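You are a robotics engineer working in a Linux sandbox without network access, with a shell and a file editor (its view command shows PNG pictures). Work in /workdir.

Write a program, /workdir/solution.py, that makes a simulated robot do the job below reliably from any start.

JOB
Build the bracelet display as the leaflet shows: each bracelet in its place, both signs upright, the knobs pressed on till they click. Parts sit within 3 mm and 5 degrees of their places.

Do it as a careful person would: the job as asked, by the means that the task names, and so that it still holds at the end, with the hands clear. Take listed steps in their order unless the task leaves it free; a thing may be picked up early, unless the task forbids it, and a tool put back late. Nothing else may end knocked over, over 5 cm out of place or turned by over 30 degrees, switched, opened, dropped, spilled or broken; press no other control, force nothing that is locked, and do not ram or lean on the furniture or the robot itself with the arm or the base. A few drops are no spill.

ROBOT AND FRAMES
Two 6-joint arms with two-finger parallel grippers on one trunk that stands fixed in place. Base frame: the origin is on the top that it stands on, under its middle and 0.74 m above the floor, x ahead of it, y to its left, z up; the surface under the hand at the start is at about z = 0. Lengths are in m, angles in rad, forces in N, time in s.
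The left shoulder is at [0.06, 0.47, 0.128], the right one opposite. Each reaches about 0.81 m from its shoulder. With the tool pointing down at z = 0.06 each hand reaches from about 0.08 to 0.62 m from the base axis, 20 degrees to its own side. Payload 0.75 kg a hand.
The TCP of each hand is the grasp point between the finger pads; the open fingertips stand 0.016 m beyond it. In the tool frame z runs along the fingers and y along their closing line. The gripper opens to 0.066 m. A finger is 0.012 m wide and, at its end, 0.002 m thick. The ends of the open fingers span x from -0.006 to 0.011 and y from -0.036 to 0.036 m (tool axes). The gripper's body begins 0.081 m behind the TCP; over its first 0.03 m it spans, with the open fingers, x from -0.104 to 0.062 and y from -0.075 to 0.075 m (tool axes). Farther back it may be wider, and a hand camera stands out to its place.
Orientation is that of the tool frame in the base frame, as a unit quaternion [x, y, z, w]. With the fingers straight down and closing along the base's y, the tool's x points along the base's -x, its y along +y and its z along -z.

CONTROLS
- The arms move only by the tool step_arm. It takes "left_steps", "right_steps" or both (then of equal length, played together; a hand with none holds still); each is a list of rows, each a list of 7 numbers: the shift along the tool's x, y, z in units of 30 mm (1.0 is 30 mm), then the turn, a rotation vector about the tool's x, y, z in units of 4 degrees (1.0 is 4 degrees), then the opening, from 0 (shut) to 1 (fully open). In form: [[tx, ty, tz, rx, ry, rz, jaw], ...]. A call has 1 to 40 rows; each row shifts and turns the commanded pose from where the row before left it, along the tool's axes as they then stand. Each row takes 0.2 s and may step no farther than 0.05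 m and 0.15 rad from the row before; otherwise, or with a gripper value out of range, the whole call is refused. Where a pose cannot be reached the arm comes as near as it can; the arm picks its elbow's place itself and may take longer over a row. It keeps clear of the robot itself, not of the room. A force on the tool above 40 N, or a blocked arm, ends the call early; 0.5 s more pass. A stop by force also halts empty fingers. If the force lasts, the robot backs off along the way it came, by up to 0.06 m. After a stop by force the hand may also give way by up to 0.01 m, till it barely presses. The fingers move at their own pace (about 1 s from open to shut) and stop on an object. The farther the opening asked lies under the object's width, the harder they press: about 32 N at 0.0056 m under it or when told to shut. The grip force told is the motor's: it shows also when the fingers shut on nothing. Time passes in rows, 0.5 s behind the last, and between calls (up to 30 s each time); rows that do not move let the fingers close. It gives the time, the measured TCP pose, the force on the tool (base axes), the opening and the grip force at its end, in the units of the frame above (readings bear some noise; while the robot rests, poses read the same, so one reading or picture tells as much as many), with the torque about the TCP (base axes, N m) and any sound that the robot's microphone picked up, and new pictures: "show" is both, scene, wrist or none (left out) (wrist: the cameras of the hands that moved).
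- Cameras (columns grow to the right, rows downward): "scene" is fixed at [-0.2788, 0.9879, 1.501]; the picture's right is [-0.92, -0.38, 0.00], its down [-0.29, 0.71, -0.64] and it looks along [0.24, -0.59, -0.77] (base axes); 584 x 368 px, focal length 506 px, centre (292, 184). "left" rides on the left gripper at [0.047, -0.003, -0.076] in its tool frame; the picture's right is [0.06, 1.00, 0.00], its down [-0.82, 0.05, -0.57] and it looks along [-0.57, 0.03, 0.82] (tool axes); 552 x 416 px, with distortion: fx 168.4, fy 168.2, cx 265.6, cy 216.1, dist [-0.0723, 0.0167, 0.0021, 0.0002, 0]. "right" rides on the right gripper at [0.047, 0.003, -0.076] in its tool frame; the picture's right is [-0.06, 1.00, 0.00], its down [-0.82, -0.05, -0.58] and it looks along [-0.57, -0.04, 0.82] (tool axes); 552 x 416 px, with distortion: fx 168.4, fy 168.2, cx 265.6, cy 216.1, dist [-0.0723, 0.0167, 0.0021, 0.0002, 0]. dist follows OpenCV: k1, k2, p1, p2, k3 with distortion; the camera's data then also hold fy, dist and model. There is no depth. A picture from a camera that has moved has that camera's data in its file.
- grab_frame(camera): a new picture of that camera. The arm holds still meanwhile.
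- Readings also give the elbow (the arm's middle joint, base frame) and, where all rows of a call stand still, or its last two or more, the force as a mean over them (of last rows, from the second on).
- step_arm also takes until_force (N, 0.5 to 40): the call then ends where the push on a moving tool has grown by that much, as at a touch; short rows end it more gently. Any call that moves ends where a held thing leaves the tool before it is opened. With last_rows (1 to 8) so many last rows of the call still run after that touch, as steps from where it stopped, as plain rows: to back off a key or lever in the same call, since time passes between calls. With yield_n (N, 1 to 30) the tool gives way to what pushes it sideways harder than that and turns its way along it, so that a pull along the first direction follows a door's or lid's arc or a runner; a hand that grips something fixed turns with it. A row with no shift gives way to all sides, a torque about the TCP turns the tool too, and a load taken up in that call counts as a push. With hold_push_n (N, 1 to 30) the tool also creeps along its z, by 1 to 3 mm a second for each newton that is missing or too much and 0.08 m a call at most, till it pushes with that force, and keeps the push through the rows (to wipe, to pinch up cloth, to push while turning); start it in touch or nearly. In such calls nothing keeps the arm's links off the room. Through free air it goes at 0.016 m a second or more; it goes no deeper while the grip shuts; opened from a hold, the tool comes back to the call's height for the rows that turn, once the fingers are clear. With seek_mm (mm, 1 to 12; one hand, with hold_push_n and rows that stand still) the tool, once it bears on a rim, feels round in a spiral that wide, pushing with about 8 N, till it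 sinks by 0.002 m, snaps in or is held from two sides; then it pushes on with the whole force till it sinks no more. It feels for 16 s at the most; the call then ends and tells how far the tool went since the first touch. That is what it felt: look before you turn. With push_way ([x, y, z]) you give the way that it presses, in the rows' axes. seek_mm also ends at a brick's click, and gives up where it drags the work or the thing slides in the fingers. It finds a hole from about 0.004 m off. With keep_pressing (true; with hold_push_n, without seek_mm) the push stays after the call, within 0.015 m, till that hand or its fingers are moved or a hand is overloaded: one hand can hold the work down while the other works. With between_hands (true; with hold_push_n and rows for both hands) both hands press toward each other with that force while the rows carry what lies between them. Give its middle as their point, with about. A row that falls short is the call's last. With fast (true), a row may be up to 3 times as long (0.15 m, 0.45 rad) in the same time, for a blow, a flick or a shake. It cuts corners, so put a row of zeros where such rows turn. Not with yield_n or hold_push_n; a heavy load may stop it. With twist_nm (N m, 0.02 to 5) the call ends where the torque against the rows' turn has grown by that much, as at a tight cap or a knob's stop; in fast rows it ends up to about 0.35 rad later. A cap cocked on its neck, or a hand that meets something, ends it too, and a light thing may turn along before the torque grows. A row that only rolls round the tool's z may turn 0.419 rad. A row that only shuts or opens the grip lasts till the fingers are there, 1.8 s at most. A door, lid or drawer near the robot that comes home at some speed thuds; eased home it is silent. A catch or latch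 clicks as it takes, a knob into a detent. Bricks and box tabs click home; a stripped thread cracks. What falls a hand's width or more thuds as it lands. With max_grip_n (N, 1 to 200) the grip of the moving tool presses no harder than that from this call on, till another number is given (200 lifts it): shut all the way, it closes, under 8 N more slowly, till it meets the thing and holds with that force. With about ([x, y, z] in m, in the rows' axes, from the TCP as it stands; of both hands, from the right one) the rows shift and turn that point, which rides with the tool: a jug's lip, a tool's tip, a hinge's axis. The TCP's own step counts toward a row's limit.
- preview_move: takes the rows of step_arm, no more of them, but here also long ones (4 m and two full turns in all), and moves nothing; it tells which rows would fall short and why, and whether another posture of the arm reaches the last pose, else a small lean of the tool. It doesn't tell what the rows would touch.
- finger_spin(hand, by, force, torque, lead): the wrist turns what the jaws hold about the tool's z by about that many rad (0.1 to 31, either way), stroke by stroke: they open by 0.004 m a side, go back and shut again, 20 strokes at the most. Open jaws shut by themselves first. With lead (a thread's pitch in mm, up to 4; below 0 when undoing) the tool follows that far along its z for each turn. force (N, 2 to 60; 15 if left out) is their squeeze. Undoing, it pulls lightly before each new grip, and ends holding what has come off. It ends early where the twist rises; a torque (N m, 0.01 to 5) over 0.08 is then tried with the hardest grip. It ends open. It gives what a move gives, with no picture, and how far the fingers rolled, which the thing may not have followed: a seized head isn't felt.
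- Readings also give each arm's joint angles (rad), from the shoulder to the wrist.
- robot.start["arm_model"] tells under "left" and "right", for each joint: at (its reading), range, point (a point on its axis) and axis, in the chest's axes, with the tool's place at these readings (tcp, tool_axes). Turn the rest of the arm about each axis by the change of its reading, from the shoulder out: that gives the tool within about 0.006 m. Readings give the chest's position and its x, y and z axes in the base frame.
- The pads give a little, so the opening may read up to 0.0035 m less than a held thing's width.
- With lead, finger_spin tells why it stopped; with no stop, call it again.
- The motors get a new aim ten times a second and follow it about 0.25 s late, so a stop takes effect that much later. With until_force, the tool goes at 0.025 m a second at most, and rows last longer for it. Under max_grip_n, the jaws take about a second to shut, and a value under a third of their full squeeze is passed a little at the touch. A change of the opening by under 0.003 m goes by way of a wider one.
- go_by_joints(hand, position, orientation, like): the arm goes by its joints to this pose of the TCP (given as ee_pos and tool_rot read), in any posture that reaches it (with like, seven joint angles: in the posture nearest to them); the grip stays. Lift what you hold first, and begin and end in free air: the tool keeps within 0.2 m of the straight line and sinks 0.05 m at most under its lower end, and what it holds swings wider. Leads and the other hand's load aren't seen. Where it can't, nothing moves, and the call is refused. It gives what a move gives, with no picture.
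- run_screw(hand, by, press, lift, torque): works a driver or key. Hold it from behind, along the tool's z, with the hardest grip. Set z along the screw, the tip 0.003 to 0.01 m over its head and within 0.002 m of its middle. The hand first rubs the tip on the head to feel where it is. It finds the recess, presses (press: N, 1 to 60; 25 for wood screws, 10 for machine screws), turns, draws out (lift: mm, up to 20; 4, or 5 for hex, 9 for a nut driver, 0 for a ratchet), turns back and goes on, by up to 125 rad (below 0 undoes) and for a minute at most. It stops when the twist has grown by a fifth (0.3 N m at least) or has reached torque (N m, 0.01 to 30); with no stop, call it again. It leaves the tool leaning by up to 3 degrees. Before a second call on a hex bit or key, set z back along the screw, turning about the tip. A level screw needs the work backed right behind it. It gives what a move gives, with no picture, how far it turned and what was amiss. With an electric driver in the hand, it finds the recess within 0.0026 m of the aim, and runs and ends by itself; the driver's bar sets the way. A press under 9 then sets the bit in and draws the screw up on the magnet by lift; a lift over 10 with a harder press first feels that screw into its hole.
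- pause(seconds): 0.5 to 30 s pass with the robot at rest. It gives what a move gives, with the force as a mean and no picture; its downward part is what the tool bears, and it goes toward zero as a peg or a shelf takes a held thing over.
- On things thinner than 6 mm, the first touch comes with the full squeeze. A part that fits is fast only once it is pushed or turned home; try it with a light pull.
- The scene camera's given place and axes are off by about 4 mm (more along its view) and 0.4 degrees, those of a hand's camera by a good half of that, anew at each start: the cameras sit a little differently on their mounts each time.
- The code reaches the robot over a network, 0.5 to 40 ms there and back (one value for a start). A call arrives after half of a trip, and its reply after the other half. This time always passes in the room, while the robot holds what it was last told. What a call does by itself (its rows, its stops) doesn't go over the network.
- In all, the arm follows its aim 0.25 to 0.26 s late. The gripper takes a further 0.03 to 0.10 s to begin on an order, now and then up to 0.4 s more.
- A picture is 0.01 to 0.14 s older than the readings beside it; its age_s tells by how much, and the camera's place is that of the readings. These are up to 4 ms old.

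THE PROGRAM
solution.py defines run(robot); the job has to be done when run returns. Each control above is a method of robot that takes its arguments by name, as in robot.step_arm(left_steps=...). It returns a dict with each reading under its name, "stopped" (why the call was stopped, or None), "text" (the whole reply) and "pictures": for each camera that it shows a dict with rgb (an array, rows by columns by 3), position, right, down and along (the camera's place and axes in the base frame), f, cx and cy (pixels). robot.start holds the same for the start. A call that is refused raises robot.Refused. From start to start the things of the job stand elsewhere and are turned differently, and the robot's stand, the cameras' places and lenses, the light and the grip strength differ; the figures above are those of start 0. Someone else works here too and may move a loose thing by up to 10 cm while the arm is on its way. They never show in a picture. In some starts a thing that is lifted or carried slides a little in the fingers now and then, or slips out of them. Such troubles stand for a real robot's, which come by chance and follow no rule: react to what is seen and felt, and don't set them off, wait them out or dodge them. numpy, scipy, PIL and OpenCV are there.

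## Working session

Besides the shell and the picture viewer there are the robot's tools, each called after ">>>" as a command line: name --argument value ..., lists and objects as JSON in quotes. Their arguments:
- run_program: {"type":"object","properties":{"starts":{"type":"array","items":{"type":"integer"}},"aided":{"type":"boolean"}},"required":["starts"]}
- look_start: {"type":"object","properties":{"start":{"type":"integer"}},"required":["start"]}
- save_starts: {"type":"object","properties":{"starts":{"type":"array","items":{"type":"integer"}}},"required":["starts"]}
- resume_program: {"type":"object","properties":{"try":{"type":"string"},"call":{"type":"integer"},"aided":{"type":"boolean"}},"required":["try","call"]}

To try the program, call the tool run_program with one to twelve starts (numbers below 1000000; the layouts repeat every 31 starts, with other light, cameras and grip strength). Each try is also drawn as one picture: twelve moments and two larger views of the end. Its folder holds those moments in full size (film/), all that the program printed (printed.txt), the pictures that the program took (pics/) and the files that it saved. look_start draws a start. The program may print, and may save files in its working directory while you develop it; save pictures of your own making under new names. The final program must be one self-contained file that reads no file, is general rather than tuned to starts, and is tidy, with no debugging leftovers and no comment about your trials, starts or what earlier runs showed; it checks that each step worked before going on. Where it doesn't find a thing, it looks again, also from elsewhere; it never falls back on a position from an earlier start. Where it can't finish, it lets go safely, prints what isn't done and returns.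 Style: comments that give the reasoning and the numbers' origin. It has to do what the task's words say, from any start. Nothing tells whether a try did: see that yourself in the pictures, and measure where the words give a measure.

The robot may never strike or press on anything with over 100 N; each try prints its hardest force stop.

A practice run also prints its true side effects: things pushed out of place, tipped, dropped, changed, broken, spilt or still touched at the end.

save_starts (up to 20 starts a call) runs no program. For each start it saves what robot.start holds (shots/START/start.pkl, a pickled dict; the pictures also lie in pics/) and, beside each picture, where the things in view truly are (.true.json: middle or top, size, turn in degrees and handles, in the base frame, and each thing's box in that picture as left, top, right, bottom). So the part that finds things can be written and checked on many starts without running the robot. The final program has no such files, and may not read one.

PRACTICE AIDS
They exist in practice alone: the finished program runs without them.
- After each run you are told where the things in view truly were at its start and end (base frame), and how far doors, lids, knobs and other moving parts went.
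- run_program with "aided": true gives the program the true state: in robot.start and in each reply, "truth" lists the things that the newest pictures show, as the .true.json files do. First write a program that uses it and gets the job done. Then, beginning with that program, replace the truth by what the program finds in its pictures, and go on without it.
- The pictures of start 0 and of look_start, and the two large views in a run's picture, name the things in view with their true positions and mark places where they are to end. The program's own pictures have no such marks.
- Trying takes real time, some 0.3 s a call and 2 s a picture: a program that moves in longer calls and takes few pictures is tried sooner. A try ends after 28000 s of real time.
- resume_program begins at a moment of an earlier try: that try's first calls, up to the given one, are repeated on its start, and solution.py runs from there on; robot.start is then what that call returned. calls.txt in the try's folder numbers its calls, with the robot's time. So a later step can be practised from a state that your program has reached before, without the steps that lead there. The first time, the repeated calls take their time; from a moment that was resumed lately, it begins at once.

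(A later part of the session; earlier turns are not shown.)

```bash
cd /workdir && cat src/60_eyes.py; cat src/10_core.py
```

```text
# ------------------------------------------------------------------ finding the things

class Eyes:
    """Looks with the hand cameras, and keeps the world up to date."""

    SURVEY = [(0.34, 0), (0.16, -12), (0.47, 12)]    # x and lean of the hand: together they show the arm's half of the table
    ASIDE = [0, 0.07, -0.07]                         # each further survey is made from elsewhere
    # Bearing, lean and spin for calibrating: they differ in every joint, and are mirrored for the left arm. The last four are spares.
    POSTURES = [(0, 10, 70), (-30, 45, -140), (30, 45, -70), (70, 45, -70), (0, -10, 0), (30, 45, 140), (-70, 45, 70),
                (-30, 25, 0), (0, 45, 0), (45, 20, 0), (0, 25, -70)]

    def __init__(self, robot):
        self.robot = robot
        self.arms = [Arm(robot, "right"), Arm(robot, "left")]
        self.world, self.calibration = World(self.arms), Calibration(self.arms)
        self.base, self.leaflet, self.holder, self.parts = Base("base"), Leaflet("leaflet"), Holder("sign holder"), parts_in_order()
        self.world.things = [self.base, self.leaflet, self.holder] + self.parts

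    def travel(self, arm, pose):
        """Through free air to the pose."""
        joints, room = arm.solve(pose)
        if room < -0.05:
            raise Interrupted("a pose is out of reach")
        arm.parked = False
        arm.anchor()
        arm.follow(self.world.route(arm, joints), still=1)

    def clear_way(self, arm=None):
        """Every other arm goes aside, and is high enough there to be clear of all that stands on the table."""
        for other in self.arms:
            if other is not arm and not other.parked:
                self.travel(other, hand_pose([0.26, 0.45 * np.sign(other.shoulder[1]), 0.26]))
                other.parked = True

    def look_from(self, arm, pose):
        """A list with the picture from this pose; an empty one if the arm can't get there."""
        if pose is None:
            return []
        try:
            self.clear_way(arm)
            self.travel(arm, pose)
        except Interrupted:
            return []
        return [arm.look()]

    @staticmethod
    def bearing(arm, point):
        return np.arctan2(*(point - arm.shoulder)[1::-1])

    def vantage(self, arm, point, bearings, lean, spins, lowest=0.115, shown=None):
        """The best pose near this one from which the camera looks at the point; angles in degrees, and the bearing counts from
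        the shoulder's. The fingertips stay above the lowest height: that of the tallest loose part, wherever that may be.
        shown: points that nothing may hide."""
        off, bearing, spin, farther = (a.ravel() for a in np.meshgrid([0, 10, -10, 20, -20], bearings, spins, np.arange(0, 0.1, 0.03)))
        distance = 0.1 + farther + max(lowest - point[2], 0.04)
        # The camera sits 76 mm behind the TCP, and 47 mm aside.
        poses = (flat(*point[:2], bearing * DEG + self.bearing(arm, point), point[2]) @ turn(1, np.pi - (lean + off) * DEG)
                 @ turn(2, spin * DEG) @ shift(-40 * MM, 0, 76 * MM - distance))
        costs = (self.world.cost(arm, poses, arm.opening, [arm.part])
                 + np.abs(off) / 20 + np.abs(bearing - bearing[0]) / 100 + np.abs(spin - spin[0]) / 200 + 10 * farther)
        costs[apply(poses, TIP)[:, 2] < lowest] = np.inf
        if shown is not None:
            costs[self.world.hides(shown, apply(poses, arm.mount[:3, 3]))] = np.inf
        return poses[costs.argmin()] if costs.min() < 4 else None

    def survey(self, arm, aside):
        """Pictures of the arm's half of the table, from 0.24 m up."""
        y = (-0.29 if arm.side == "right" else 0.16) + aside
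        for x, lean in self.SURVEY:
            yield from self.look_from(arm, hand_pose([x, y, 0.24], 0, lean * DEG))

    def find(self, thing, views, low=WORK_AREA[0], high=WORK_AREA[1]):
        """Search the pictures for a thing on the table."""
        others = [other for other in self.world.known(thing) if not (thing is self.base and other.mounted or
                                                                     thing is self.holder and isinstance(other, Sign))]
        levels = [0] + [22 * MM] * (isinstance(thing, Part) and thing.taken_from is not None)      # it may have fallen on the base
        places = [place for level in levels if views for stencils, yaws in thing.patterns()
                  for place in search(views, thing.paint, stencils, yaws, low, high, others, level=level)
                  if not level or self.base.solids[0].distance(self.base.pose, place[1][:3, 3] - 10 * MM * UP) < 0]
        found = []
        for score, place in places:
            near = [view for view in views if view.shows(view.project(apply(place, lathe([(15, 10)], 6)))).any()]
            near = sorted(near, key=lambda view: np.linalg.norm(view.pose[:3, 3] - place[:3, 3]))[:3]
            taken = any(solid.distance(other.pose, place[:3, 3] + 5 * MM * UP) < 0 for other in others for solid in other.solids)
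            if near and not taken and score > max(0.3, 0.7 * max(score for score, _ in places)):
                pose, support = thing.recognise(near, place, others)
                found += [(support + 0.3 * score, pose)] * int(support > 0.5)
        if found:
            self.locate(thing, max(found, key=lambda item: item[0])[1])
        return bool(found)

    def locate(self, thing, pose):
        """Note the thing's pose, and that of the parts which stand on it."""
        for part in self.parts:
            if thing is self.base and part.mounted:
                part.pose = pose @ part.place
            elif thing is self.base and part.pose is not None and part.on_base():
                part.pose = pose @ inverse(thing.pose) @ part.pose
            elif thing is self.holder and isinstance(part, Sign) and not part.mounted:
                part.pose = pose @ Holder.SLOTS[part.name]
        thing.pose = pose

    def look_around(self, thing, arm, lowest=0.115):
        """Look for the thing round the spot where it was last seen; it is moved by 10 cm at most, or has fallen there."""
        spot, views = thing.last_seen, []
        for bearing, lean in ((0, 10), (60, 25), (-60, 25)):
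            new = self.look_from(arm, self.vantage(arm, spot, bearing, lean, [0, 45, -45], lowest))
            views += new
            if new and len(views) > 1 and self.find(thing, views, spot[:2] - 0.15, spot[:2] + 0.15):
                return True
        return False

    def look_for(self, thing):
        """Look for a thing that isn't where it was: round that spot with either arm, then all over the table."""
        if thing.last_seen is not None:
            for arm in sorted(self.arms, key=lambda arm: np.linalg.norm(arm.shoulder - thing.last_seen)):
                if self.look_around(thing, arm):
                    return True
        return any(self.find(thing, [view for arm in self.arms for view in self.survey(arm, aside)]) for aside in self.ASIDE[::-1])

    def calibrate(self, arm, view):
        """Use this picture of the base to calibrate the arm."""
        def best(guesses):
            return max((Fit(self.base, guess, [view], [0.03] * 3 + [0.1] * 3, 16) for guess in guesses), key=lambda fit: fit.support)

        fit = None if self.base.pose is None else best([self.base.pose])
        if fit is None or fit.support < 0.7:
            fit = best([guess for _, place in search([view], WALNUT, Base.stencils, Base.yaws, *WORK_AREA, count=2)
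                        for guess in self.base.guesses(place)])
        if fit.support < 0.7 or fit.shown < 80:
            return False
        # An arm that isn't calibrated yet sees the base up to 4 cm off; beyond that it has been moved.
        allowed = 0.02 if self.calibration.pictures(arm) else 0.045
        if self.base.pose is None or np.linalg.norm((fit.pose - self.base.pose)[:2, 3]) > allowed:
            self.calibration.places.append(np.r_[fit.pose[:2, 3], heading(fit.pose)])
        self.calibration.see_base(view, fit)
        self.base.pose = self.calibration.base()
        return True

    def begin(self):
        """Calibrate both arms, and find the things."""
        views = []
        for arm in self.arms:
            self.calibration.see_fingers(View(self.robot.start["pictures"][arm.side], arm))
        for arm in self.arms:
            for aside in self.ASIDE:
                for view in self.survey(arm, aside):
                    views.append(view)
                    if not self.calibration.pictures(arm):
                        self.calibrate(arm, view)
                if self.base.pose is not None:
                    break
            else:
                raise Interrupted("the base is not to be found")
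            if self.leaflet.pose is None:
                self.find(self.leaflet, [view.update() for view in views])
            for bearing, lean, spin in self.POSTURES:
                if self.calibration.pictures(arm) < 8:
                    pose = self.vantage(arm, self.base.pose[:3, 3] + 0.02 * UP, arm.sign[0] * bearing, lean, [arm.sign[0] * spin], 0.14)
                    for view in self.look_from(arm, pose):
                        self.calibrate(arm, view)
            if self.calibration.pictures(arm) < 3:
                raise Interrupted(f"the {arm.side} hand's camera doesn't get to see the base")
        views = [view.update() for view in views]
        for thing in sorted(self.world.things[1:], key=lambda thing: isinstance(thing, (Bracelet, Knob))):      # the large ones first
            if not isinstance(thing, Sign):
                self.find(thing, views)
        self.world.carve(views)
"""Builds the bracelet display: two rolls, six bracelets, the top bar, two knobs and two signs, in the leaflet's order.

The hands' readings are degrees out, and the parts have only a millimetre or two of play. So:
1. Each arm is calibrated with its own camera, on the display's base. The same pictures show where the parts are.
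2. For each part, arm and grasp are chosen by reach and room. If no arm can do it in one carry, it is set down on the way.
3. Before the grasp the part is measured from close by. In the fingers it is measured again, at last together with the base.
4. After it is let go it is measured against the base, and set right if need be; a knob has to be heard to click.
After any trouble (a part was moved, has slipped or doesn't go in) the step begins again from how things lie then.

Lengths are in metres and angles in radians, except in tables of sizes and where MM or DEG stands beside them.
"""
import contextlib
import itertools

import cv2
import numpy as np
from scipy.optimize import least_squares, linprog
from scipy.spatial import cKDTree
from scipy.spatial.transform import Rotation

cv2.setNumThreads(1)
MM = 0.001
DEG = np.pi / 180
UP = np.array([0.0, 0.0, 1.0])


# ------------------------------------------------------------------ poses (4 x 4 matrices)

def unit(v):
    return v / np.maximum(np.linalg.norm(v, axis=-1, keepdims=True), 1e-12)


def wrap(angle):
    return (angle + np.pi) % (2 * np.pi) - np.pi


def turn(axis, angle):
    """Pose(s) turned about x, y or z (axis 0, 1, 2)."""
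    angle = np.asarray(angle, float)
    pose = np.zeros(angle.shape + (4, 4))
    i, j = (axis + 1) % 3, (axis + 2) % 3
    pose[..., axis, axis] = pose[..., 3, 3] = 1
    pose[..., i, i] = pose[..., j, j] = np.cos(angle)
    pose[..., j, i] = np.sin(angle)
    pose[..., i, j] = -np.sin(angle)
    return pose


def shift(x=0.0, y=0.0, z=0.0):
    pose = np.tile(np.eye(4), np.broadcast(x, y, z).shape + (1, 1))
    pose[..., 0, 3], pose[..., 1, 3], pose[..., 2, 3] = x, y, z
    return pose


def inverse(pose):
    return np.linalg.inv(pose)


def apply(pose, points):
    """Points moved by a pose; of several poses, each moves all the points."""
    place = pose[..., :3, 3]
    return points @ np.swapaxes(pose[..., :3, :3], -1, -2) + (place[..., None, :] if np.ndim(points) > 1 and pose.ndim > 2 else place)


def nudged(pose, step):
    """The pose shifted by step[:3] and turned about its own origin by step[3:], in outer axes."""
    out = shift(*np.moveaxis(pose[..., :3, 3] + step[..., :3], -1, 0))
    out[..., :3, :3] = Rotation.from_rotvec(step[..., 3:]).as_matrix() @ pose[..., :3, :3]
    return out


def difference(a, b):
    """The step with which nudged(b, step) is a."""
    turned = Rotation.from_matrix(a[..., :3, :3] @ np.swapaxes(b[..., :3, :3], -1, -2))
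    return np.concatenate([a[..., :3, 3] - b[..., :3, 3], turned.as_rotvec()], -1)


def heading(pose):
    return np.arctan2(pose[..., 1, 0], pose[..., 0, 0])


def tilt(pose):
    return np.arccos(np.clip(pose[..., 2, 2], -1, 1))


def flat(x, y, yaw=0.0, z=0.0):
    return shift(x, y, z) @ turn(2, yaw)


def hand_pose(position, yaw=0.0, lean=0.0, roll=0.0):
    """Fingers down; with a lean they point ahead, towards the yaw, with the camera behind them."""
    return shift(*position) @ turn(2, yaw) @ turn(1, np.pi - lean) @ turn(0, roll)


# ------------------------------------------------------------------ shapes (lists of convex pieces)

def box(x, y, z):
    return np.array([(a, b, c) for a in x for b in y for c in z]) * MM


def lathe(profile, sides=32):
    """A convex body of revolution from (radius, height) pairs in mm."""
    a = np.arange(sides) * 2 * np.pi / sides
    return np.vstack([np.c_[r * np.cos(a), r * np.sin(a), np.full(sides, z)] for r, z in profile]) * MM


def hoop(profile, count=20):
    """A ring with this convex section, cut into convex segments."""
    rim = lathe(profile, count).reshape(len(profile), count, 3)
    return [np.vstack([rim[:, k - 1], rim[:, k]]) for k in range(count)]


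def rounded_box(x, y, z, radius):
    ball = unit(np.array([(a, b, c) for a in (0, 1, 2) for b in (0, 1, 2) for c in (0, 1, 2)][1:], float))
    signs = box((-1, 1), (-1, 1), (-1, 1)) / MM
    return np.vstack([corner + (ball - 1) * sign * radius * MM for corner, sign in zip(box(x, y, z), signs)])


# One finger in tool axes (mm), y counted outwards from its tip; triangulated from hand-camera pictures.
FINGER = [np.array(p) * MM for p in (
    [(-1, 0, 16), (8.5, 0, 16), (9.3, 3, 14), (-1, 3, 14), (20, 6, -38), (20, 26, -38), (-26, 7, -50), (-26, 27, -50)],
    [(x, y, z) for y in (7, 28) for x, z in ((20, -38), (28, -48), (25, -59), (20, -81), (-19, -81), (-22, -59), (-26, -50))])]
# Straight edges of a finger's outline: two ends (mm), and the way to the background.
FINGER_EDGES = [((-1.9, 0.15, 12.5), (-23.6, 6.3, -46.0), (-1, 0, 0)), ((7.5, 0, 16.2), (0, -0.2, 15.6), (0, 0, 1)),
                ((9.3, 2.9, 13.4), (16.05, 17.6, -20.3), (1, 0, 0)), ((-18.4, 7.75, -60.4), (-18.45, 7.75, -66.4), (-1, 0, 0)),
                ((16.95, 7.5, -55.2), (5.95, 7.5, -55.2), (0, 0, 1))]
# Balls (x, y, z, radius) round a finger; and round the rail, the housing on the far side, the camera and the wrist,
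# which are the task's figures, split up as the pictures show them.
FINGER_BALLS = np.array([(3.7, 1.5, 12, 4), (3, 4, 3, 6.5), (-4, 7, -9, 7.5), (7, 8, -8, 7.5), (-7, 10, -22, 10), (9, 12, -21, 10),
                         (-11, 14, -38, 13), (11, 16, -35, 13), (-14, 17, -54, 16), (17, 17, -51, 16), (0, 17, -70, 21)]) * MM
PALM_BALLS = np.array([(x, y, -98, 20) for x in (-12, 12) for y in (-58, -29, 0, 29, 58)] + [(48, 0, -88, 19), (45, 0, -115, 22)]
                      + [(x, 0, z, 32) for x in (-95, -62) for z in (-110, -130)] + [(0, 0, z, 42) for z in (-130, -165, -200)]) * MM
TIP = np.array([3.7, 0, 16]) * MM      # middle of the fingertips
FULL_OPENING = 66 * MM


def fingers(opening):
    return [(piece + [0, opening / 2, 0]) * [1, side, 1] for side in (-1, 1) for piece in FINGER]


def moved(pose, balls):
    centres = apply(pose, balls[:, :3])
    return np.concatenate([centres, np.broadcast_to(balls[:, 3:], centres.shape[:-1] + (1,))], -1)
```

```bash
cd /workdir && cat src/50_world.py; cat dev/t122.py; cat dev/ed.py; cat dev/main.py
```

```text
# ------------------------------------------------------------------ keeping clear

class World:
    """The things that have been found, the clutter that is left over, and ways for the arms between them."""

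    MARGIN = 25 * MM      # a hand under way strays from its path by up to half of this
    TRUNK = [Solid(0, 50, radius=55), Solid(0, 100, radius=35), Solid(0, 900, radius=25, x=-5)]
    FOOT = [Solid(0, 30, radius=105), Solid(0, 160, radius=50)]      # of an arm

    def __init__(self, arms):
        self.arms, self.things, self.clutter = arms, [], None

    def known(self, *but):
        return [thing for thing in self.things if thing.pose is not None and thing not in but]

    def carve(self, views):
        """Clutter is the space up to 6 cm high which no picture shows to be bare table or a known thing."""
        table = grid(*WORK_AREA, 0.01).reshape(-1, 3)
        points = np.vstack([table + z * UP for z in np.arange(0.005, 0.06, 0.01)])
        free, seen = np.zeros((2, len(points)), bool)
        for view in views:
            pixels = view.project(points)
            shown = view.shows(pixels)
            strange = cv2.erode(np.uint8(TABLE.map(view) < 0.3) & (view.covered(self.known()) == 0), np.ones((3, 3), np.uint8))
            free |= shown & (view.read(strange, pixels) == 0)
            seen |= shown
        standing = np.logical_and.accumulate((seen & ~free).reshape(-1, len(table))).ravel()
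        self.clutter = cKDTree(np.vstack([points[standing], [0, 0, -1]]))

    def gaps(self, arm, joints, opening, load=None, but=(), at_work=False):
        """For each posture, the distance that the arm keeps from each obstacle; the last is the table.

        At work the fingers move slowly and are meant to come close, so their distances count up to fourfold.
        """
        hand, forearm, upper = arm.balls(joints, opening, load)
        both = np.concatenate([hand, forearm], -2)
        low, high = both[..., :2].reshape(-1, 2).min(0), both[..., :2].reshape(-1, 2).max(0)

        weights = np.ones(both.shape[-2])
        if at_work:
            weights[:2 * len(FINGER_BALLS)] = np.tile(np.interp(FINGER_BALLS[:, 2] / MM, [-60, -20, 12], [1.5, 2, 4]), 2)

        def to_solids(solids, pose, balls=both):
            distances = np.min([solid.distance(pose, balls[..., :3]) for solid in solids], 0) - balls[..., 3]
            return (distances * weights[:balls.shape[-2]]).min(-1)

        def to_balls(others, balls):
            a, b = balls[..., None, :], others[..., None, :, :]
            return (np.linalg.norm(a[..., :3] - b[..., :3], axis=-1) - a[..., 3] - b[..., 3]).min((-1, -2))

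        def doubtful(gap):
            """What is only surmised is avoided, but bars the way only from 4 cm deep on."""
            return 5 * MM + np.where(gap > 0, gap, gap / 8)

        # The robot keeps these balls off a point of the arm's foot: there preview_move begins to refuse.
        guard = np.array([(0, side * (opening / MM / 2 + 4), -38, 151) for side in (-1, 1)] + [(-11, 0, -108, 182)]) * MM
        gaps = [to_balls(np.array([[*arm.shoulder[:2], 35 * MM, 0]]), moved(arm.tool(joints), guard)),
                to_balls(upper[..., 1:, :], hand), to_solids(self.TRUNK, np.eye(4)),
                to_solids(self.FOOT, shift(*arm.shoulder[:2]), hand)]
        if not at_work:      # before an arm sets to work, the other one makes way
            other, = (a for a in self.arms if a is not arm)
            gaps.append(to_balls(np.vstack(other.balls(other.joints, other.opening))[::3], both[..., ::2, :]) - 0.04)
        for thing in self.known(*but):
            if isinstance(thing, Leaflet):      # other cards may stand in a row with it
                wall = -apply(inverse(thing.pose @ turn(1, Leaflet.LEAN)), both[..., :3])[..., 0] - both[..., 3]
                wall = np.maximum(wall.clip(-0.01 if at_work else 3 * MM), both[..., 2] - 0.3)      # it never bars the way
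                gaps += [to_solids(thing.solids, thing.pose), doubtful(wall.min(-1))]
            elif np.linalg.norm(thing.pose[:2, 3] - thing.pose[:2, 3].clip(low, high)) < 0.2:
                gaps.append(to_solids(thing.solids, thing.pose))
        if self.clutter is not None:
            distances = self.clutter.query(hand[..., :3], distance_upper_bound=0.08)[0].clip(0, 1) - hand[..., 3] - 5 * MM
            gaps.append(doubtful(np.maximum(distances, distances * weights[:hand.shape[-2]]).min(-1)))
        return np.stack(gaps + [(hand[..., 2] - hand[..., 3]).min(-1)], -1)

    def cost(self, arm, poses, opening, but=()):
        """How ill each tool pose suits the arm: 0 with room all round, infinite out of reach or in a collision."""
        joints, room = arm.solve(poses)
        room, cost = np.where(poses[..., 2, 2] < 0, room, -1), np.full(room.shape, np.inf)      # the fingers never point up
        if (room > 0).any():
            gaps = self.gaps(arm, joints[room > 0], opening, None, but, True)
            crowding = sum(weight * (np.maximum(1 - gaps[:, :-1] / near, 0) ** 2).sum(-1)
                           for weight, near in ((4, self.MARGIN), (10, 8 * MM)))
            cost[room > 0] = np.where(gaps.min(-1) > 0, crowding + np.maximum(1 - room[room > 0] / 0.3, 0) ** 2, np.inf)
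        return cost

    def hides(self, points, eyes):
        """For each eye, whether a thing stands between it and one of the points."""
        rays = np.linspace(points[:, None], eyes, 40)[4:]      # their first 2 cm or so lie in the thing that is looked at
        return np.any([solid.distance(thing.pose, rays) < 2 * MM for thing in self.known() for solid in thing.solids], (0, 1, 2))

    def route(self, arm, goal):
        """Joint angles to pass through: straight if that is clear, else with both ends raised, and drawn in if need be."""
        load = None if arm.part is None else moved(arm.held, np.vstack([solid.balls() for solid in arm.part.solids]))
        best, best_lack = None, np.inf
        ways = [(0, 0)] + [(height, inwards) for inwards in (0, 0.06, 0.12) for height in (0.04, 0.08, 0.13, 0.19)]
        for height, inwards in ways:
            corners = [arm.joints] + [arm.raised(end, height, inwards) for end in (arm.joints, goal) if height] + [goal]
            path = np.vstack([np.linspace(a, b, int(np.abs(b - a) @ [25, 25, 20, 10, 10, 6]) + 2)      # a posture every 2 cm or so
                              for a, b in zip(corners, corners[1:])])
            gaps = self.gaps(arm, path, arm.opening, load, [arm.part])
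            # Near its ends the way may be as narrow as they are.
            tips = arm.tool(path)[:, :3, 3]
            wanted = np.minimum(*(gaps[end] + 0.3 * np.linalg.norm(tips - tips[end], axis=1)[:, None] for end in (0, -1)))
            lacks = (np.minimum(wanted, self.MARGIN) - gaps).max(0).clip(0)
            lack = np.linalg.norm(lacks)
            if lack < best_lack - 1 * MM and lacks.max() < 18 * MM:
                best, best_lack = corners[1:], lack
            if lack < 3 * MM:
                break
        if best is None:
            raise Interrupted("no clear way")
        return best

    def free_spots(self, thing, pose=np.eye(4), count=10):
        """Places on the table with room for the thing in this pose, above all those between the arms."""
        spots = grid((0.1, -0.36), (0.5, 0.22), 0.02).reshape(-1, 3) + 8 * MM * UP
        fixed = [(solid, shift(*arm.shoulder[:2])) for arm in self.arms for solid in self.FOOT] + [(self.TRUNK[0], np.eye(4))]
        solids = fixed + [(solid, other.pose) for other in self.known(thing) for solid in other.solids]
        room = np.min([solid.distance(pose, spots) for solid, pose in solids] + [self.clutter.query(spots)[0]], 0)
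        room -= np.linalg.norm(apply(pose, np.vstack(thing.hull()))[:, :2], axis=1).max()
        merit = np.where(room > 10 * MM, np.minimum(room, 0.05) - 0.15 * np.abs(spots[:, 1]), -np.inf)
        for _ in range(count):
            if merit.max() > -np.inf:
                spot = spots[merit.argmax()]
                merit[np.linalg.norm(spots - spot, axis=1) < 0.07] = -np.inf
                yield spot[:2]


# ------------------------------------------------------------------ choosing arm and grasp

class Move:
    """One carry: the arm takes the part with this grip, at this yaw and lean, to the goal. That is a pose on the table or,
    if the part is to be fitted into something, one in the base's axes."""

    def __init__(self, cost, hand, index, goal, fitted, final):
        self.cost, (self.arm, self.grip), self.index, self.goal, self.fitted, self.final = cost, hand, index, goal, fitted, final
        self.grasp, self.approach = self.grip.grasps[index], self.grip.approaches[index]


def plan(world, part, base):
    """The next move towards the part's place. Its first grip is the best; the others are for awkward cases."""
    if part.fallen():
        return tipping_move(world, part)
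    move = cheapest_move(world, part, base, part.grips[:1])
    if move.cost > 6 and len(part.grips) > 1:
        move = cheapest_move(world, part, base, part.grips)
    return move


def grasp_costs(world, part, hand, pose, rise=None, among=...):
    """For each of the grip's grasps, or those among them, how ill it suits the arm with the part at this pose, and above that."""
    (arm, grip), up = hand, rise or part.rise(hand[1])
    stops = [(1, 0, grip.grasps), (0.3, up / 2, grip.approaches), (0.15, up, grip.approaches), (0.15, up, grip.grasps)]
    return sum(weight * world.cost(arm, shift(z=z) @ pose @ poses[among], grip.opening, [part]) for weight, z, poses in stops)


def taking_costs(world, part, hand):
    costs = grasp_costs(world, part, hand, part.pose)
    for tried, index in part.failed:
        costs[index] += 1.5 * (tried == hand)
    return costs


def tipping_move(world, part):
    """A part that has fallen over is stood up on the table, a quarter turn at a time. If no hand can come at it low enough
    for that, it is first carried to where one can. The fingers open less only if it has rolled up against something."""
    hands = list(itertools.product(world.arms, part.tipping))
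    spots = list(world.free_spots(part, part.falls[0], 6)) or [part.pose[:2, 3]]
    standing = np.array([flat(*spot, yaw) for spot in spots for yaw in YAWS[::2]])[:, None]
    goals, rest, moves = np.vstack([standing] + [standing @ fall for fall in part.falls]), [np.zeros(len(standing))], []
    for k, fall in enumerate(part.falls):      # what the next quarter turn would cost from there, and 6 for each one to come
        among = [12, 0], [2 * k, 2 * k + 1]
        rest.append(np.min([grasp_costs(world, part, hand, standing @ fall, among=among).min(1) for hand in hands], 0) + 6 * (k + 1))
    for hand in hands:
        takes = taking_costs(world, part, hand) + 8 * part.tipping.index(hand[1])
        among = takes.argmin(0), np.arange(len(TIPPING))      # the best yaw for each lean
        total = takes[among] + grasp_costs(world, part, hand, goals, among=among) + np.concatenate(rest)[:, None]
        goal, lean = np.unravel_index(total.argmin(), total.shape)
        moves.append(Move(total.min(), hand, (among[0][lean], lean), goals[goal, 0], False, False))
    return min(moves, key=lambda move: move.cost)


def cheapest_move(world, part, base, grips):
    """If no arm can well take the part to its place in one carry, it is first set down where the rest is easy."""
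    hands = list(itertools.product(world.arms, grips))

    def costs(pose, rise=None):
        return {hand: grasp_costs(world, part, hand, pose, rise) for hand in hands}

    def carry(hand, take, put, turn_steps):
        """The cheapest grasp where the part is turned by so many steps of YAWS: its cost and its index."""
        total = take + np.roll(put, -turn_steps, 0) + hand[1].dislike
        return total.min(), np.unravel_index(total.argmin(), total.shape)

    takes, puts = {hand: taking_costs(world, part, hand) for hand in hands}, costs(base @ part.place, part.depth + 20 * MM)
    moves = [Move(cost, hand, index, part.place @ turn(2, YAWS[k]), True, True)
             for hand in hands for k in part.turns for cost, index in [carry(hand, takes[hand], puts[hand], k)]]
    if min(move.cost for move in moves) > min(map(np.min, takes.values())) + min(map(np.min, puts.values())) + 3:
        fitted = part.slots is not None
        for stop in part.slots if fitted else [flat(*spot) for spot in world.free_spots(part)]:
            there = costs(base @ stop if fitted else stop)
            for k in part.turns if fitted else range(len(YAWS)):
                rest = min(carry(hand, np.roll(there[hand], -k, 0), puts[hand], j)[0] for hand in hands for j in part.turns)
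                moves += [Move(cost + rest + 2.5, hand, index, stop @ turn(2, YAWS[k]), fitted, False)
                          for hand in hands for cost, index in [carry(hand, takes[hand], there[hand], k)]]
    return min(moves, key=lambda move: move.cost)
from off import *
import re,prog
def finds(run,name):
    """views before each plan that follows a find of this part"""
    lines=open(run+'/out.txt').read().split('\n'); calls=[int(re.search(r' c(\d+) ',lines[i+1]).group(1)) for i,l in enumerate(lines) if l.startswith('!! find '+name+' [') and re.search(r' c(\d+) ',lines[i+1])]
    idx=[p.name for p in parts_in_order()].index(name)+(name=='display roll'); job=ck(run,idx); n=0; raw=[]; out=[]
    for e in load(run)[1:]:
        if e[0] in('note','refused'): continue
        n+=1; r=e[2]
        if e[0]!='grab_frame': last=r
        for a in job.arms:
            if a.side in r['pictures']: raw.append((a,last,r))
        if n in calls:
            V=[]
            for a,l,r in raw[-2:]: a.take(l); V.append(View(pic(r['pictures'][a.side]),a)); t=r['truth']; V[-1].truth=t['things'] if isinstance(t,dict) else t
            out.append(V)
    return job,job.parts[idx],out
if __name__=='__main__':
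  ims=[]
  for s,name in ((230,'pink bracelet'),(240,'pink bracelet'),(242,'pink bracelet'),(232,'pink bracelet'),(246,'pink bracelet'),(236,'display roll'),(248,'display roll')):
    job,part,F=finds('/workdir/runs/044_start%d'%s,name); part.taken_from=part.pose
    for k,V in enumerate(F[:3]+F[6:7]):
        part.pose=None; tr=[x for v in V for x in v.truth if x['name']==name]; tr=max(tr,key=lambda x:x['tilt']); c=np.array(tr['centre'][:2])
        if not job.find(part,V,c-.1,c+.1): print(s,'not found'); continue
        others=job.world.known(part); p0=part.pose; s0=part.measure(V,p0,others,4*MM)[1]; t=time.time(); p1=part.propped(p0,others); t=time.time()-t; p2,s2=part.measure(V,p1,others,8*MM)
        T=job.world.things; cl=lambda p:fit_ring(V,p,part.paint,others,3*MM)[1] if name!='display roll' else 0
        print(s,'true t',tr['tilt'],'| level %.2f/%.2f'%(s0,cl(p0)),truerr(V[0],T,part,p0),'| propped t%.0f %.2f/%.2f'%(tilt(p2)/DEG,s2,cl(p2)),truerr(V[0],T,part,p2),'%.2fs'%t)
        if k==0: ims.append(np.vstack([draw(v,[(part.faces,p2)],2,(110,110)) for v in V]))
  cv2.imwrite('/workdir/tmp/a.png',np.hstack(ims))
def sub(path, a, b):
    path='/workdir/src/'+path if not path.startswith('/') else path
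    s=open(path).read(); assert s.count(a)==1,(path,s.count(a),a); open(path,'w').write(s.replace(a,b))
def cut(path, a, b, new):
    """replace from the start of a up to the start of b (None: the end)"""
    path='/workdir/src/'+path if not path.startswith('/') else path
    s=open(path).read(); i=s.index(a); j=len(s) if b is None else s.index(b,i); open(path,'w').write(s[:i]+new+s[j:])

# dev harness: logging by wrapping, checkpoints, truth comparison, overlays
RESUME = None
STOP = 99
SKIP = ()
_st = {'k': 0, 'n0': 0}
_print = print
def print(*a): say('!!', *a)
def _v(x): return '[' + ' '.join('%.1f' % v for v in np.ravel(x)) + ']'
def _d(d): return _v(d[:3] * 1e3) + _v(d[3:] / DEG)
def _overlay(what, thing, pose, views):
    k = _st['k'] = _st['k'] + 1; ims = []
    for view in views:
        im = cv2.resize(view.rgb[..., ::-1].copy(), None, fx=2, fy=2, interpolation=cv2.INTER_CUBIC)
        for pieces, _ in thing.faces:
            for p in view.outline(pieces, pose, view.hidden)[1]: cv2.circle(im, tuple(np.rint((p * 2 + .5) * 16).astype(int)), 12, (0, 255, 0), -1, cv2.LINE_AA, 4)
        ims.append(im)
    cv2.imwrite('o%03d_%s_%s.jpg' % (k, what, thing.name.split()[0]), np.hstack(ims), [1, 85])
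    job = _st['job']
    _st['rb'].note('dev', what=what, thing=thing.name, pose=pose, k=k, n=len(views), side=view.arm.side, offsets=view.arm.offsets, mount=view.arm.mount,
                   things=[(t.pose, t.mounted) for t in job.world.things], held=view.arm.held)
    return k
def _truth(thing, pose):
    t = _st['rb'].truth; b = [x for x in t if x['name'] == 'display base']
    if b: _st['b'] = b[0]
    ts = [x for x in t if x['name'] == thing.name]
    if not ts or 'b' not in _st: return ''
    b = _st['b']; M = _st['job'].base.pose @ inverse(flat(b['centre'][0], b['centre'][1], (b['yaw'] + 90) * DEG))
    h = np.vstack(thing.hull()); c = apply(pose, (h.min(0) + h.max(0)) / 2)
    x = min(ts, key=lambda x: np.linalg.norm(apply(M, np.array(x['centre'])) - c))
    yaw = wrap(heading(M) + x['yaw'] * DEG - heading(pose))
    return ' T%s' % _v((apply(M, np.array(x['centre'])) - c) * 1e3) + ('' if isinstance(thing, (Roll, Knob)) else 'y%.0f' % ((yaw if isinstance(thing, Bracelet) else wrap(2 * yaw) / 2) / DEG)) + ('t%d' % x['tilt'] if x['tilt'] else '')
def _wrap(cls, name):
    def deco(f):
        old = getattr(cls, name) if cls else globals()[name]
        new = lambda *a, **k: f(old, *a, **k)
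        setattr(cls, name, new) if cls else globals().__setitem__(name, new)
    return deco
def _measure(old, self, views, pose, others, reach, spreads=None):
    p, s = old(self, views, pose, others, reach, spreads)
    if isinstance(self, Underside): self = _st["job"].parts[9]
    if spreads and not isinstance(self, Base) and not _st.get('quiet'):
        what = 'base' if isinstance(self, Base) else 'last' if spreads == [SNUG] else 'look'
        k = _overlay(what, self, p, views)
        say(' %s#%d %.2f' % (what, k, s), _d(difference(p, pose)) + (_truth(self, p) if what == 'look' else ''))
    return p, s
_wrap(Thing, 'measure')(_measure); _wrap(Bracelet, 'measure')(_measure)
@_wrap(Job, 'see_base')
def _(old, job, views):
    b = job.base.pose; F = globals()['Fit']; fits = []
    globals()['Fit'] = lambda *a, **k: fits.append(F(*a, **k)) or fits[-1]
    try: r = old(job, views)
    finally: globals()['Fit'] = F
    k = _overlay('base', job.base, job.base.pose, views); d = difference(job.base.pose, flat(*b[:2, 3], heading(b)))
    say(' base#%d' % k, '/'.join('%.2f' % f.support for f in fits), _v(d[:3] * 1e3)); return r
def _held(old, self, view, held, others, lifted):
    _st['s'] = None; F = globals()['Fit']; fits = []
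    globals()['Fit'] = lambda *a, **k: fits.append(F(*a, **k)) or fits[-1]
    try: p = old(self, view, held, others, lifted)
    finally: globals()['Fit'] = F
    k = _overlay('held', self, view.tool @ p, [view]); s = fits[0].support if fits else _st['s']
    near = np.linalg.norm((view.tool @ p - _st['job'].base.pose)[:2, 3]) < .09
    say(' held#%d' % k, '%.2f' % s if s else '', '' if lifted else 'w%.1f' % (view.opening * 1e3), _d(difference(p, held)) + (_truth(self, view.tool @ p) if near else '')); return p
for _c in (Part, Bracelet, Knob): _wrap(_c, 'measure_held')(_held)
del _c
@_wrap(Braid, 'follow')
def _(old, *a):
    r = old(*a); _st['s'] = r[1]; return r
@_wrap(Arm, 'settle')
def _(old, *a, **k):
    e = old(*a, **k)
    if np.hypot(*e[:2]) > .7e-3 or abs(e[2]) > 1.5e-3: say(' settle', _v(e * 1e3))
    return e
@_wrap(Job, 'feel_down')
def _(old, job, arm, goal):
    hs = []; f = arm.follow
    def g(path, **k):
        f(path, **k); hs.append(('o' if len(path) > 1 else '') + '%.0f' % (job.height(arm, goal) * 1e3))
    arm.follow = g
    try: return old(job, arm, goal)
    finally: del arm.follow; say(' feel', *hs)
@_wrap(Job, 'release')
def _(old, job, move, goal):
    arm = move.arm; say(' release', _v((arm.tool() @ arm.held - goal)[:3, 3] * 1e3), *arm.heard); arm.heard.clear(); return old(job, move, goal)
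@_wrap(None, 'plan')
def _(old, world, part, base):
    m = old(world, part, base)
    say('%s c%d %s g%d y%.0f l%.0f $%.1f %s' % (part.name.split()[0], _st['rb'].n + _st['n0'], m.arm.side[0], (part.grips + [m.grip]).index(m.grip), YAWS[m.index[0]] / DEG, m.grip.leans[m.index[1]], m.cost, '' if m.final else 'relay%s t%.0f' % (_v(m.goal[:2, 3] * 1e3), tilt(m.goal) / DEG))); return m
@_wrap(Job, 'find')
def _(old, job, thing, *a, **k):
    r = old(job, thing, *a, **k)
    if _st.get('begun') or not r: say('!! find', thing.name, r and _v(thing.pose[:3, 3] * 1e3) + _truth(thing, thing.pose))
    return r
@_wrap(Job, 'begin')
def _(old, job):
    if not RESUME:
        _st['job'] = job; old(job)
        say('begin', [job.calibration.pictures(a) for a in job.arms], len(job.calibration.places))
    else:
        u = _pickle.Unpickler(open('%s/ck%02d.pkl' % RESUME[:2], 'rb')); u.persistent_load = lambda k: globals()[k]
        job.__dict__.update(u.load().__dict__); job.robot = rb = _st['rb']; _st['job'] = job; _st['n0'] = RESUME[2]; job.share_out = lambda: 0
        for a in job.arms: a.robot = rb; a.take(rb.start)
        for p, q in zip(job.parts, parts_in_order()):
            if not p.mounted: p.__dict__.update({k: v for k, v in q.__dict__.items() if k != 'pose'})
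    _st['begun'] = True
_plain_mount = Job.mount
@_wrap(Job, 'mount')
def _(old, job, part):
    n = job.parts.index(part)
    if n >= STOP or n in SKIP or part.mounted: return
    checkpoint(job, _st['rb'], n); old(job, part)
DROP = ()
@_wrap(Job, 'deliver')
def _(old, job, move):
    arm, part = move.arm, move.arm.part; n = job.parts.index(part)
    if n in DROP and not getattr(part, 'dropped', 0):      # fault injection: let go somewhere along the way
        part.dropped = 1; rng = np.random.default_rng(int(abs(job.base.pose[0, 3]) * 1e6) + n); send = arm.send
        def cut(rows, **k):
            del arm.send; i = int(rng.uniform(.1, .9) * len(rows)); jaw = min(1, (arm.opening + 12 * MM) / FULL_OPENING)
            with contextlib.suppress(Interrupted): send(rows[:i] + [r[:6] + [jaw] for r in rows[i:i + 3]])
            arm.lose_command(); arm.grip(0); say('!! DROP', part.name, i, len(rows), _v(arm.tool()[:3, 3] * 1e3)); raise Interrupted('injected drop')
        arm.send = cut
    return old(job, move)
FOOL = {}
@_wrap(Job, 'examine')
def _(old, job, part, move):
    how = part.times_fitted and FOOL.pop(job.parts.index(part), None)
    if how: say('!! FOOL', how)
    if how == 'lose': part.lose(); raise Interrupted('injected loss')
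    if how == 'base': job.locate(job.base, shift(-.03, .04) @ job.base.pose); part.pose = job.base.pose @ part.place
    return old(job, part, move)
ERR = {}
@_wrap(Job, 'insert')
def _(old, job, move):
    e = _st.pop('err', 0); g = move.goal; move.goal = g @ shift(e * MM)
    try: return old(job, move)
    finally: move.goal = g
@_wrap(Sign, 'measure')
def _(old, self, views, pose, *a):
    _st['quiet'] = True
    try: p, s = old(self, views, pose, *a)
    finally: _st['quiet'] = False
    return _measure(lambda *a: (p, s), self, views, pose, *a)
@_wrap(Sign, 'find_lettering')
def _(old, *a):
    r = old(*a); say(' letters %.2f %.0f %.1f' % (r[0], r[1] / DEG, r[2] / MM)); return r
@_wrap(Job, 'mount')
def _(old, job, part):
    old(job, part); n = job.parts.index(part)
    for e in ERR.get(n, []) if part.mounted else []:
        say('!! ERR', e); part.mounted = False; move = plan(job.world, part, job.base.pose)
        try:
            job.clear_way(move.arm); move.arm.grip(move.grip.opening); job.take(part, move); _st['err'] = e; job.carry(part, move)
            part.times_fitted = 1; job.examine(part, move)
        except Interrupted as t: print(t); job.recover(move)
        if not part.mounted: job.__class__.mount.plain(job, part)
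    if n > 10 and n not in SKIP: say('!! RESULT', verdict(_st['rb'].truth).split(' pric')[-1])
Job.mount.plain = _plain_mount
def checkpoint(job, rb, n):
    keep = job.robot; job.robot = None; so = job.__dict__.pop('share_out', 0)
    for a in job.arms: a.robot = None; a.reply = None
    ev = job.calibration.evidence; job.calibration.evidence = []
    with open('ck%02d.pkl' % n, 'wb') as f:
        p = _pickle.Pickler(f); names = {id(v): k for k, v in globals().items() if isinstance(v, type) and v.__module__ == __name__}
        p.persistent_id = lambda o: names.get(id(o)); p.dump(job)
    job.robot = keep; job.calibration.evidence = ev
    for a in job.arms: a.robot = keep
    say('CHECKPOINT', n, 'call', rb.n + _st['n0'], 't', rb.t, 'cpu %.0f' % _time.process_time())
@_wrap(None, 'run')
def _(old, robot):
    rb = _st['rb'] = Logged(robot)
    try: old(rb)
    finally:
        _st['t'] = rb.t; r = rb.grab_frame(camera='scene'); say('END t', _st.get('t'), 'cpu %.0f' % _time.process_time())

        say('VERDICT', verdict(rb.truth))
def verdict(t):
    b = [x for x in t if x['name'] == 'display base']
    if not b: return 'no truth'
    B = flat(b[0]['centre'][0], b[0]['centre'][1], (b[0]['yaw'] + 90) * DEG); out = []
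    for p in parts_in_order():
        G = B @ p.place; ts = [x for x in t if x['name'] == p.name]
        if not ts: out.append(p.name[:4] + '?'); continue
        x = min(ts, key=lambda x: np.linalg.norm(x['centre'][:2] - G[:2, 3]))
        c = np.array(x['centre']); yaw = x['yaw'] * DEG
        if isinstance(p, Bracelet): c[:2] -= 0.003 * np.array([np.cos(yaw), np.sin(yaw)])
        dy = wrap((yaw - heading(G)) * len(p.turns)) / len(p.turns) / DEG * (len(p.turns) < 24)
        out.append('%s %.1f/%.0f/%.0f/%d' % (p.name[:4], np.linalg.norm(c[:2] - G[:2, 3]) * 1e3, (x['foot_top_z'][0] - G[2, 3]) * 1e3, dy, x['tilt']))
    return ' '.join(out)
```

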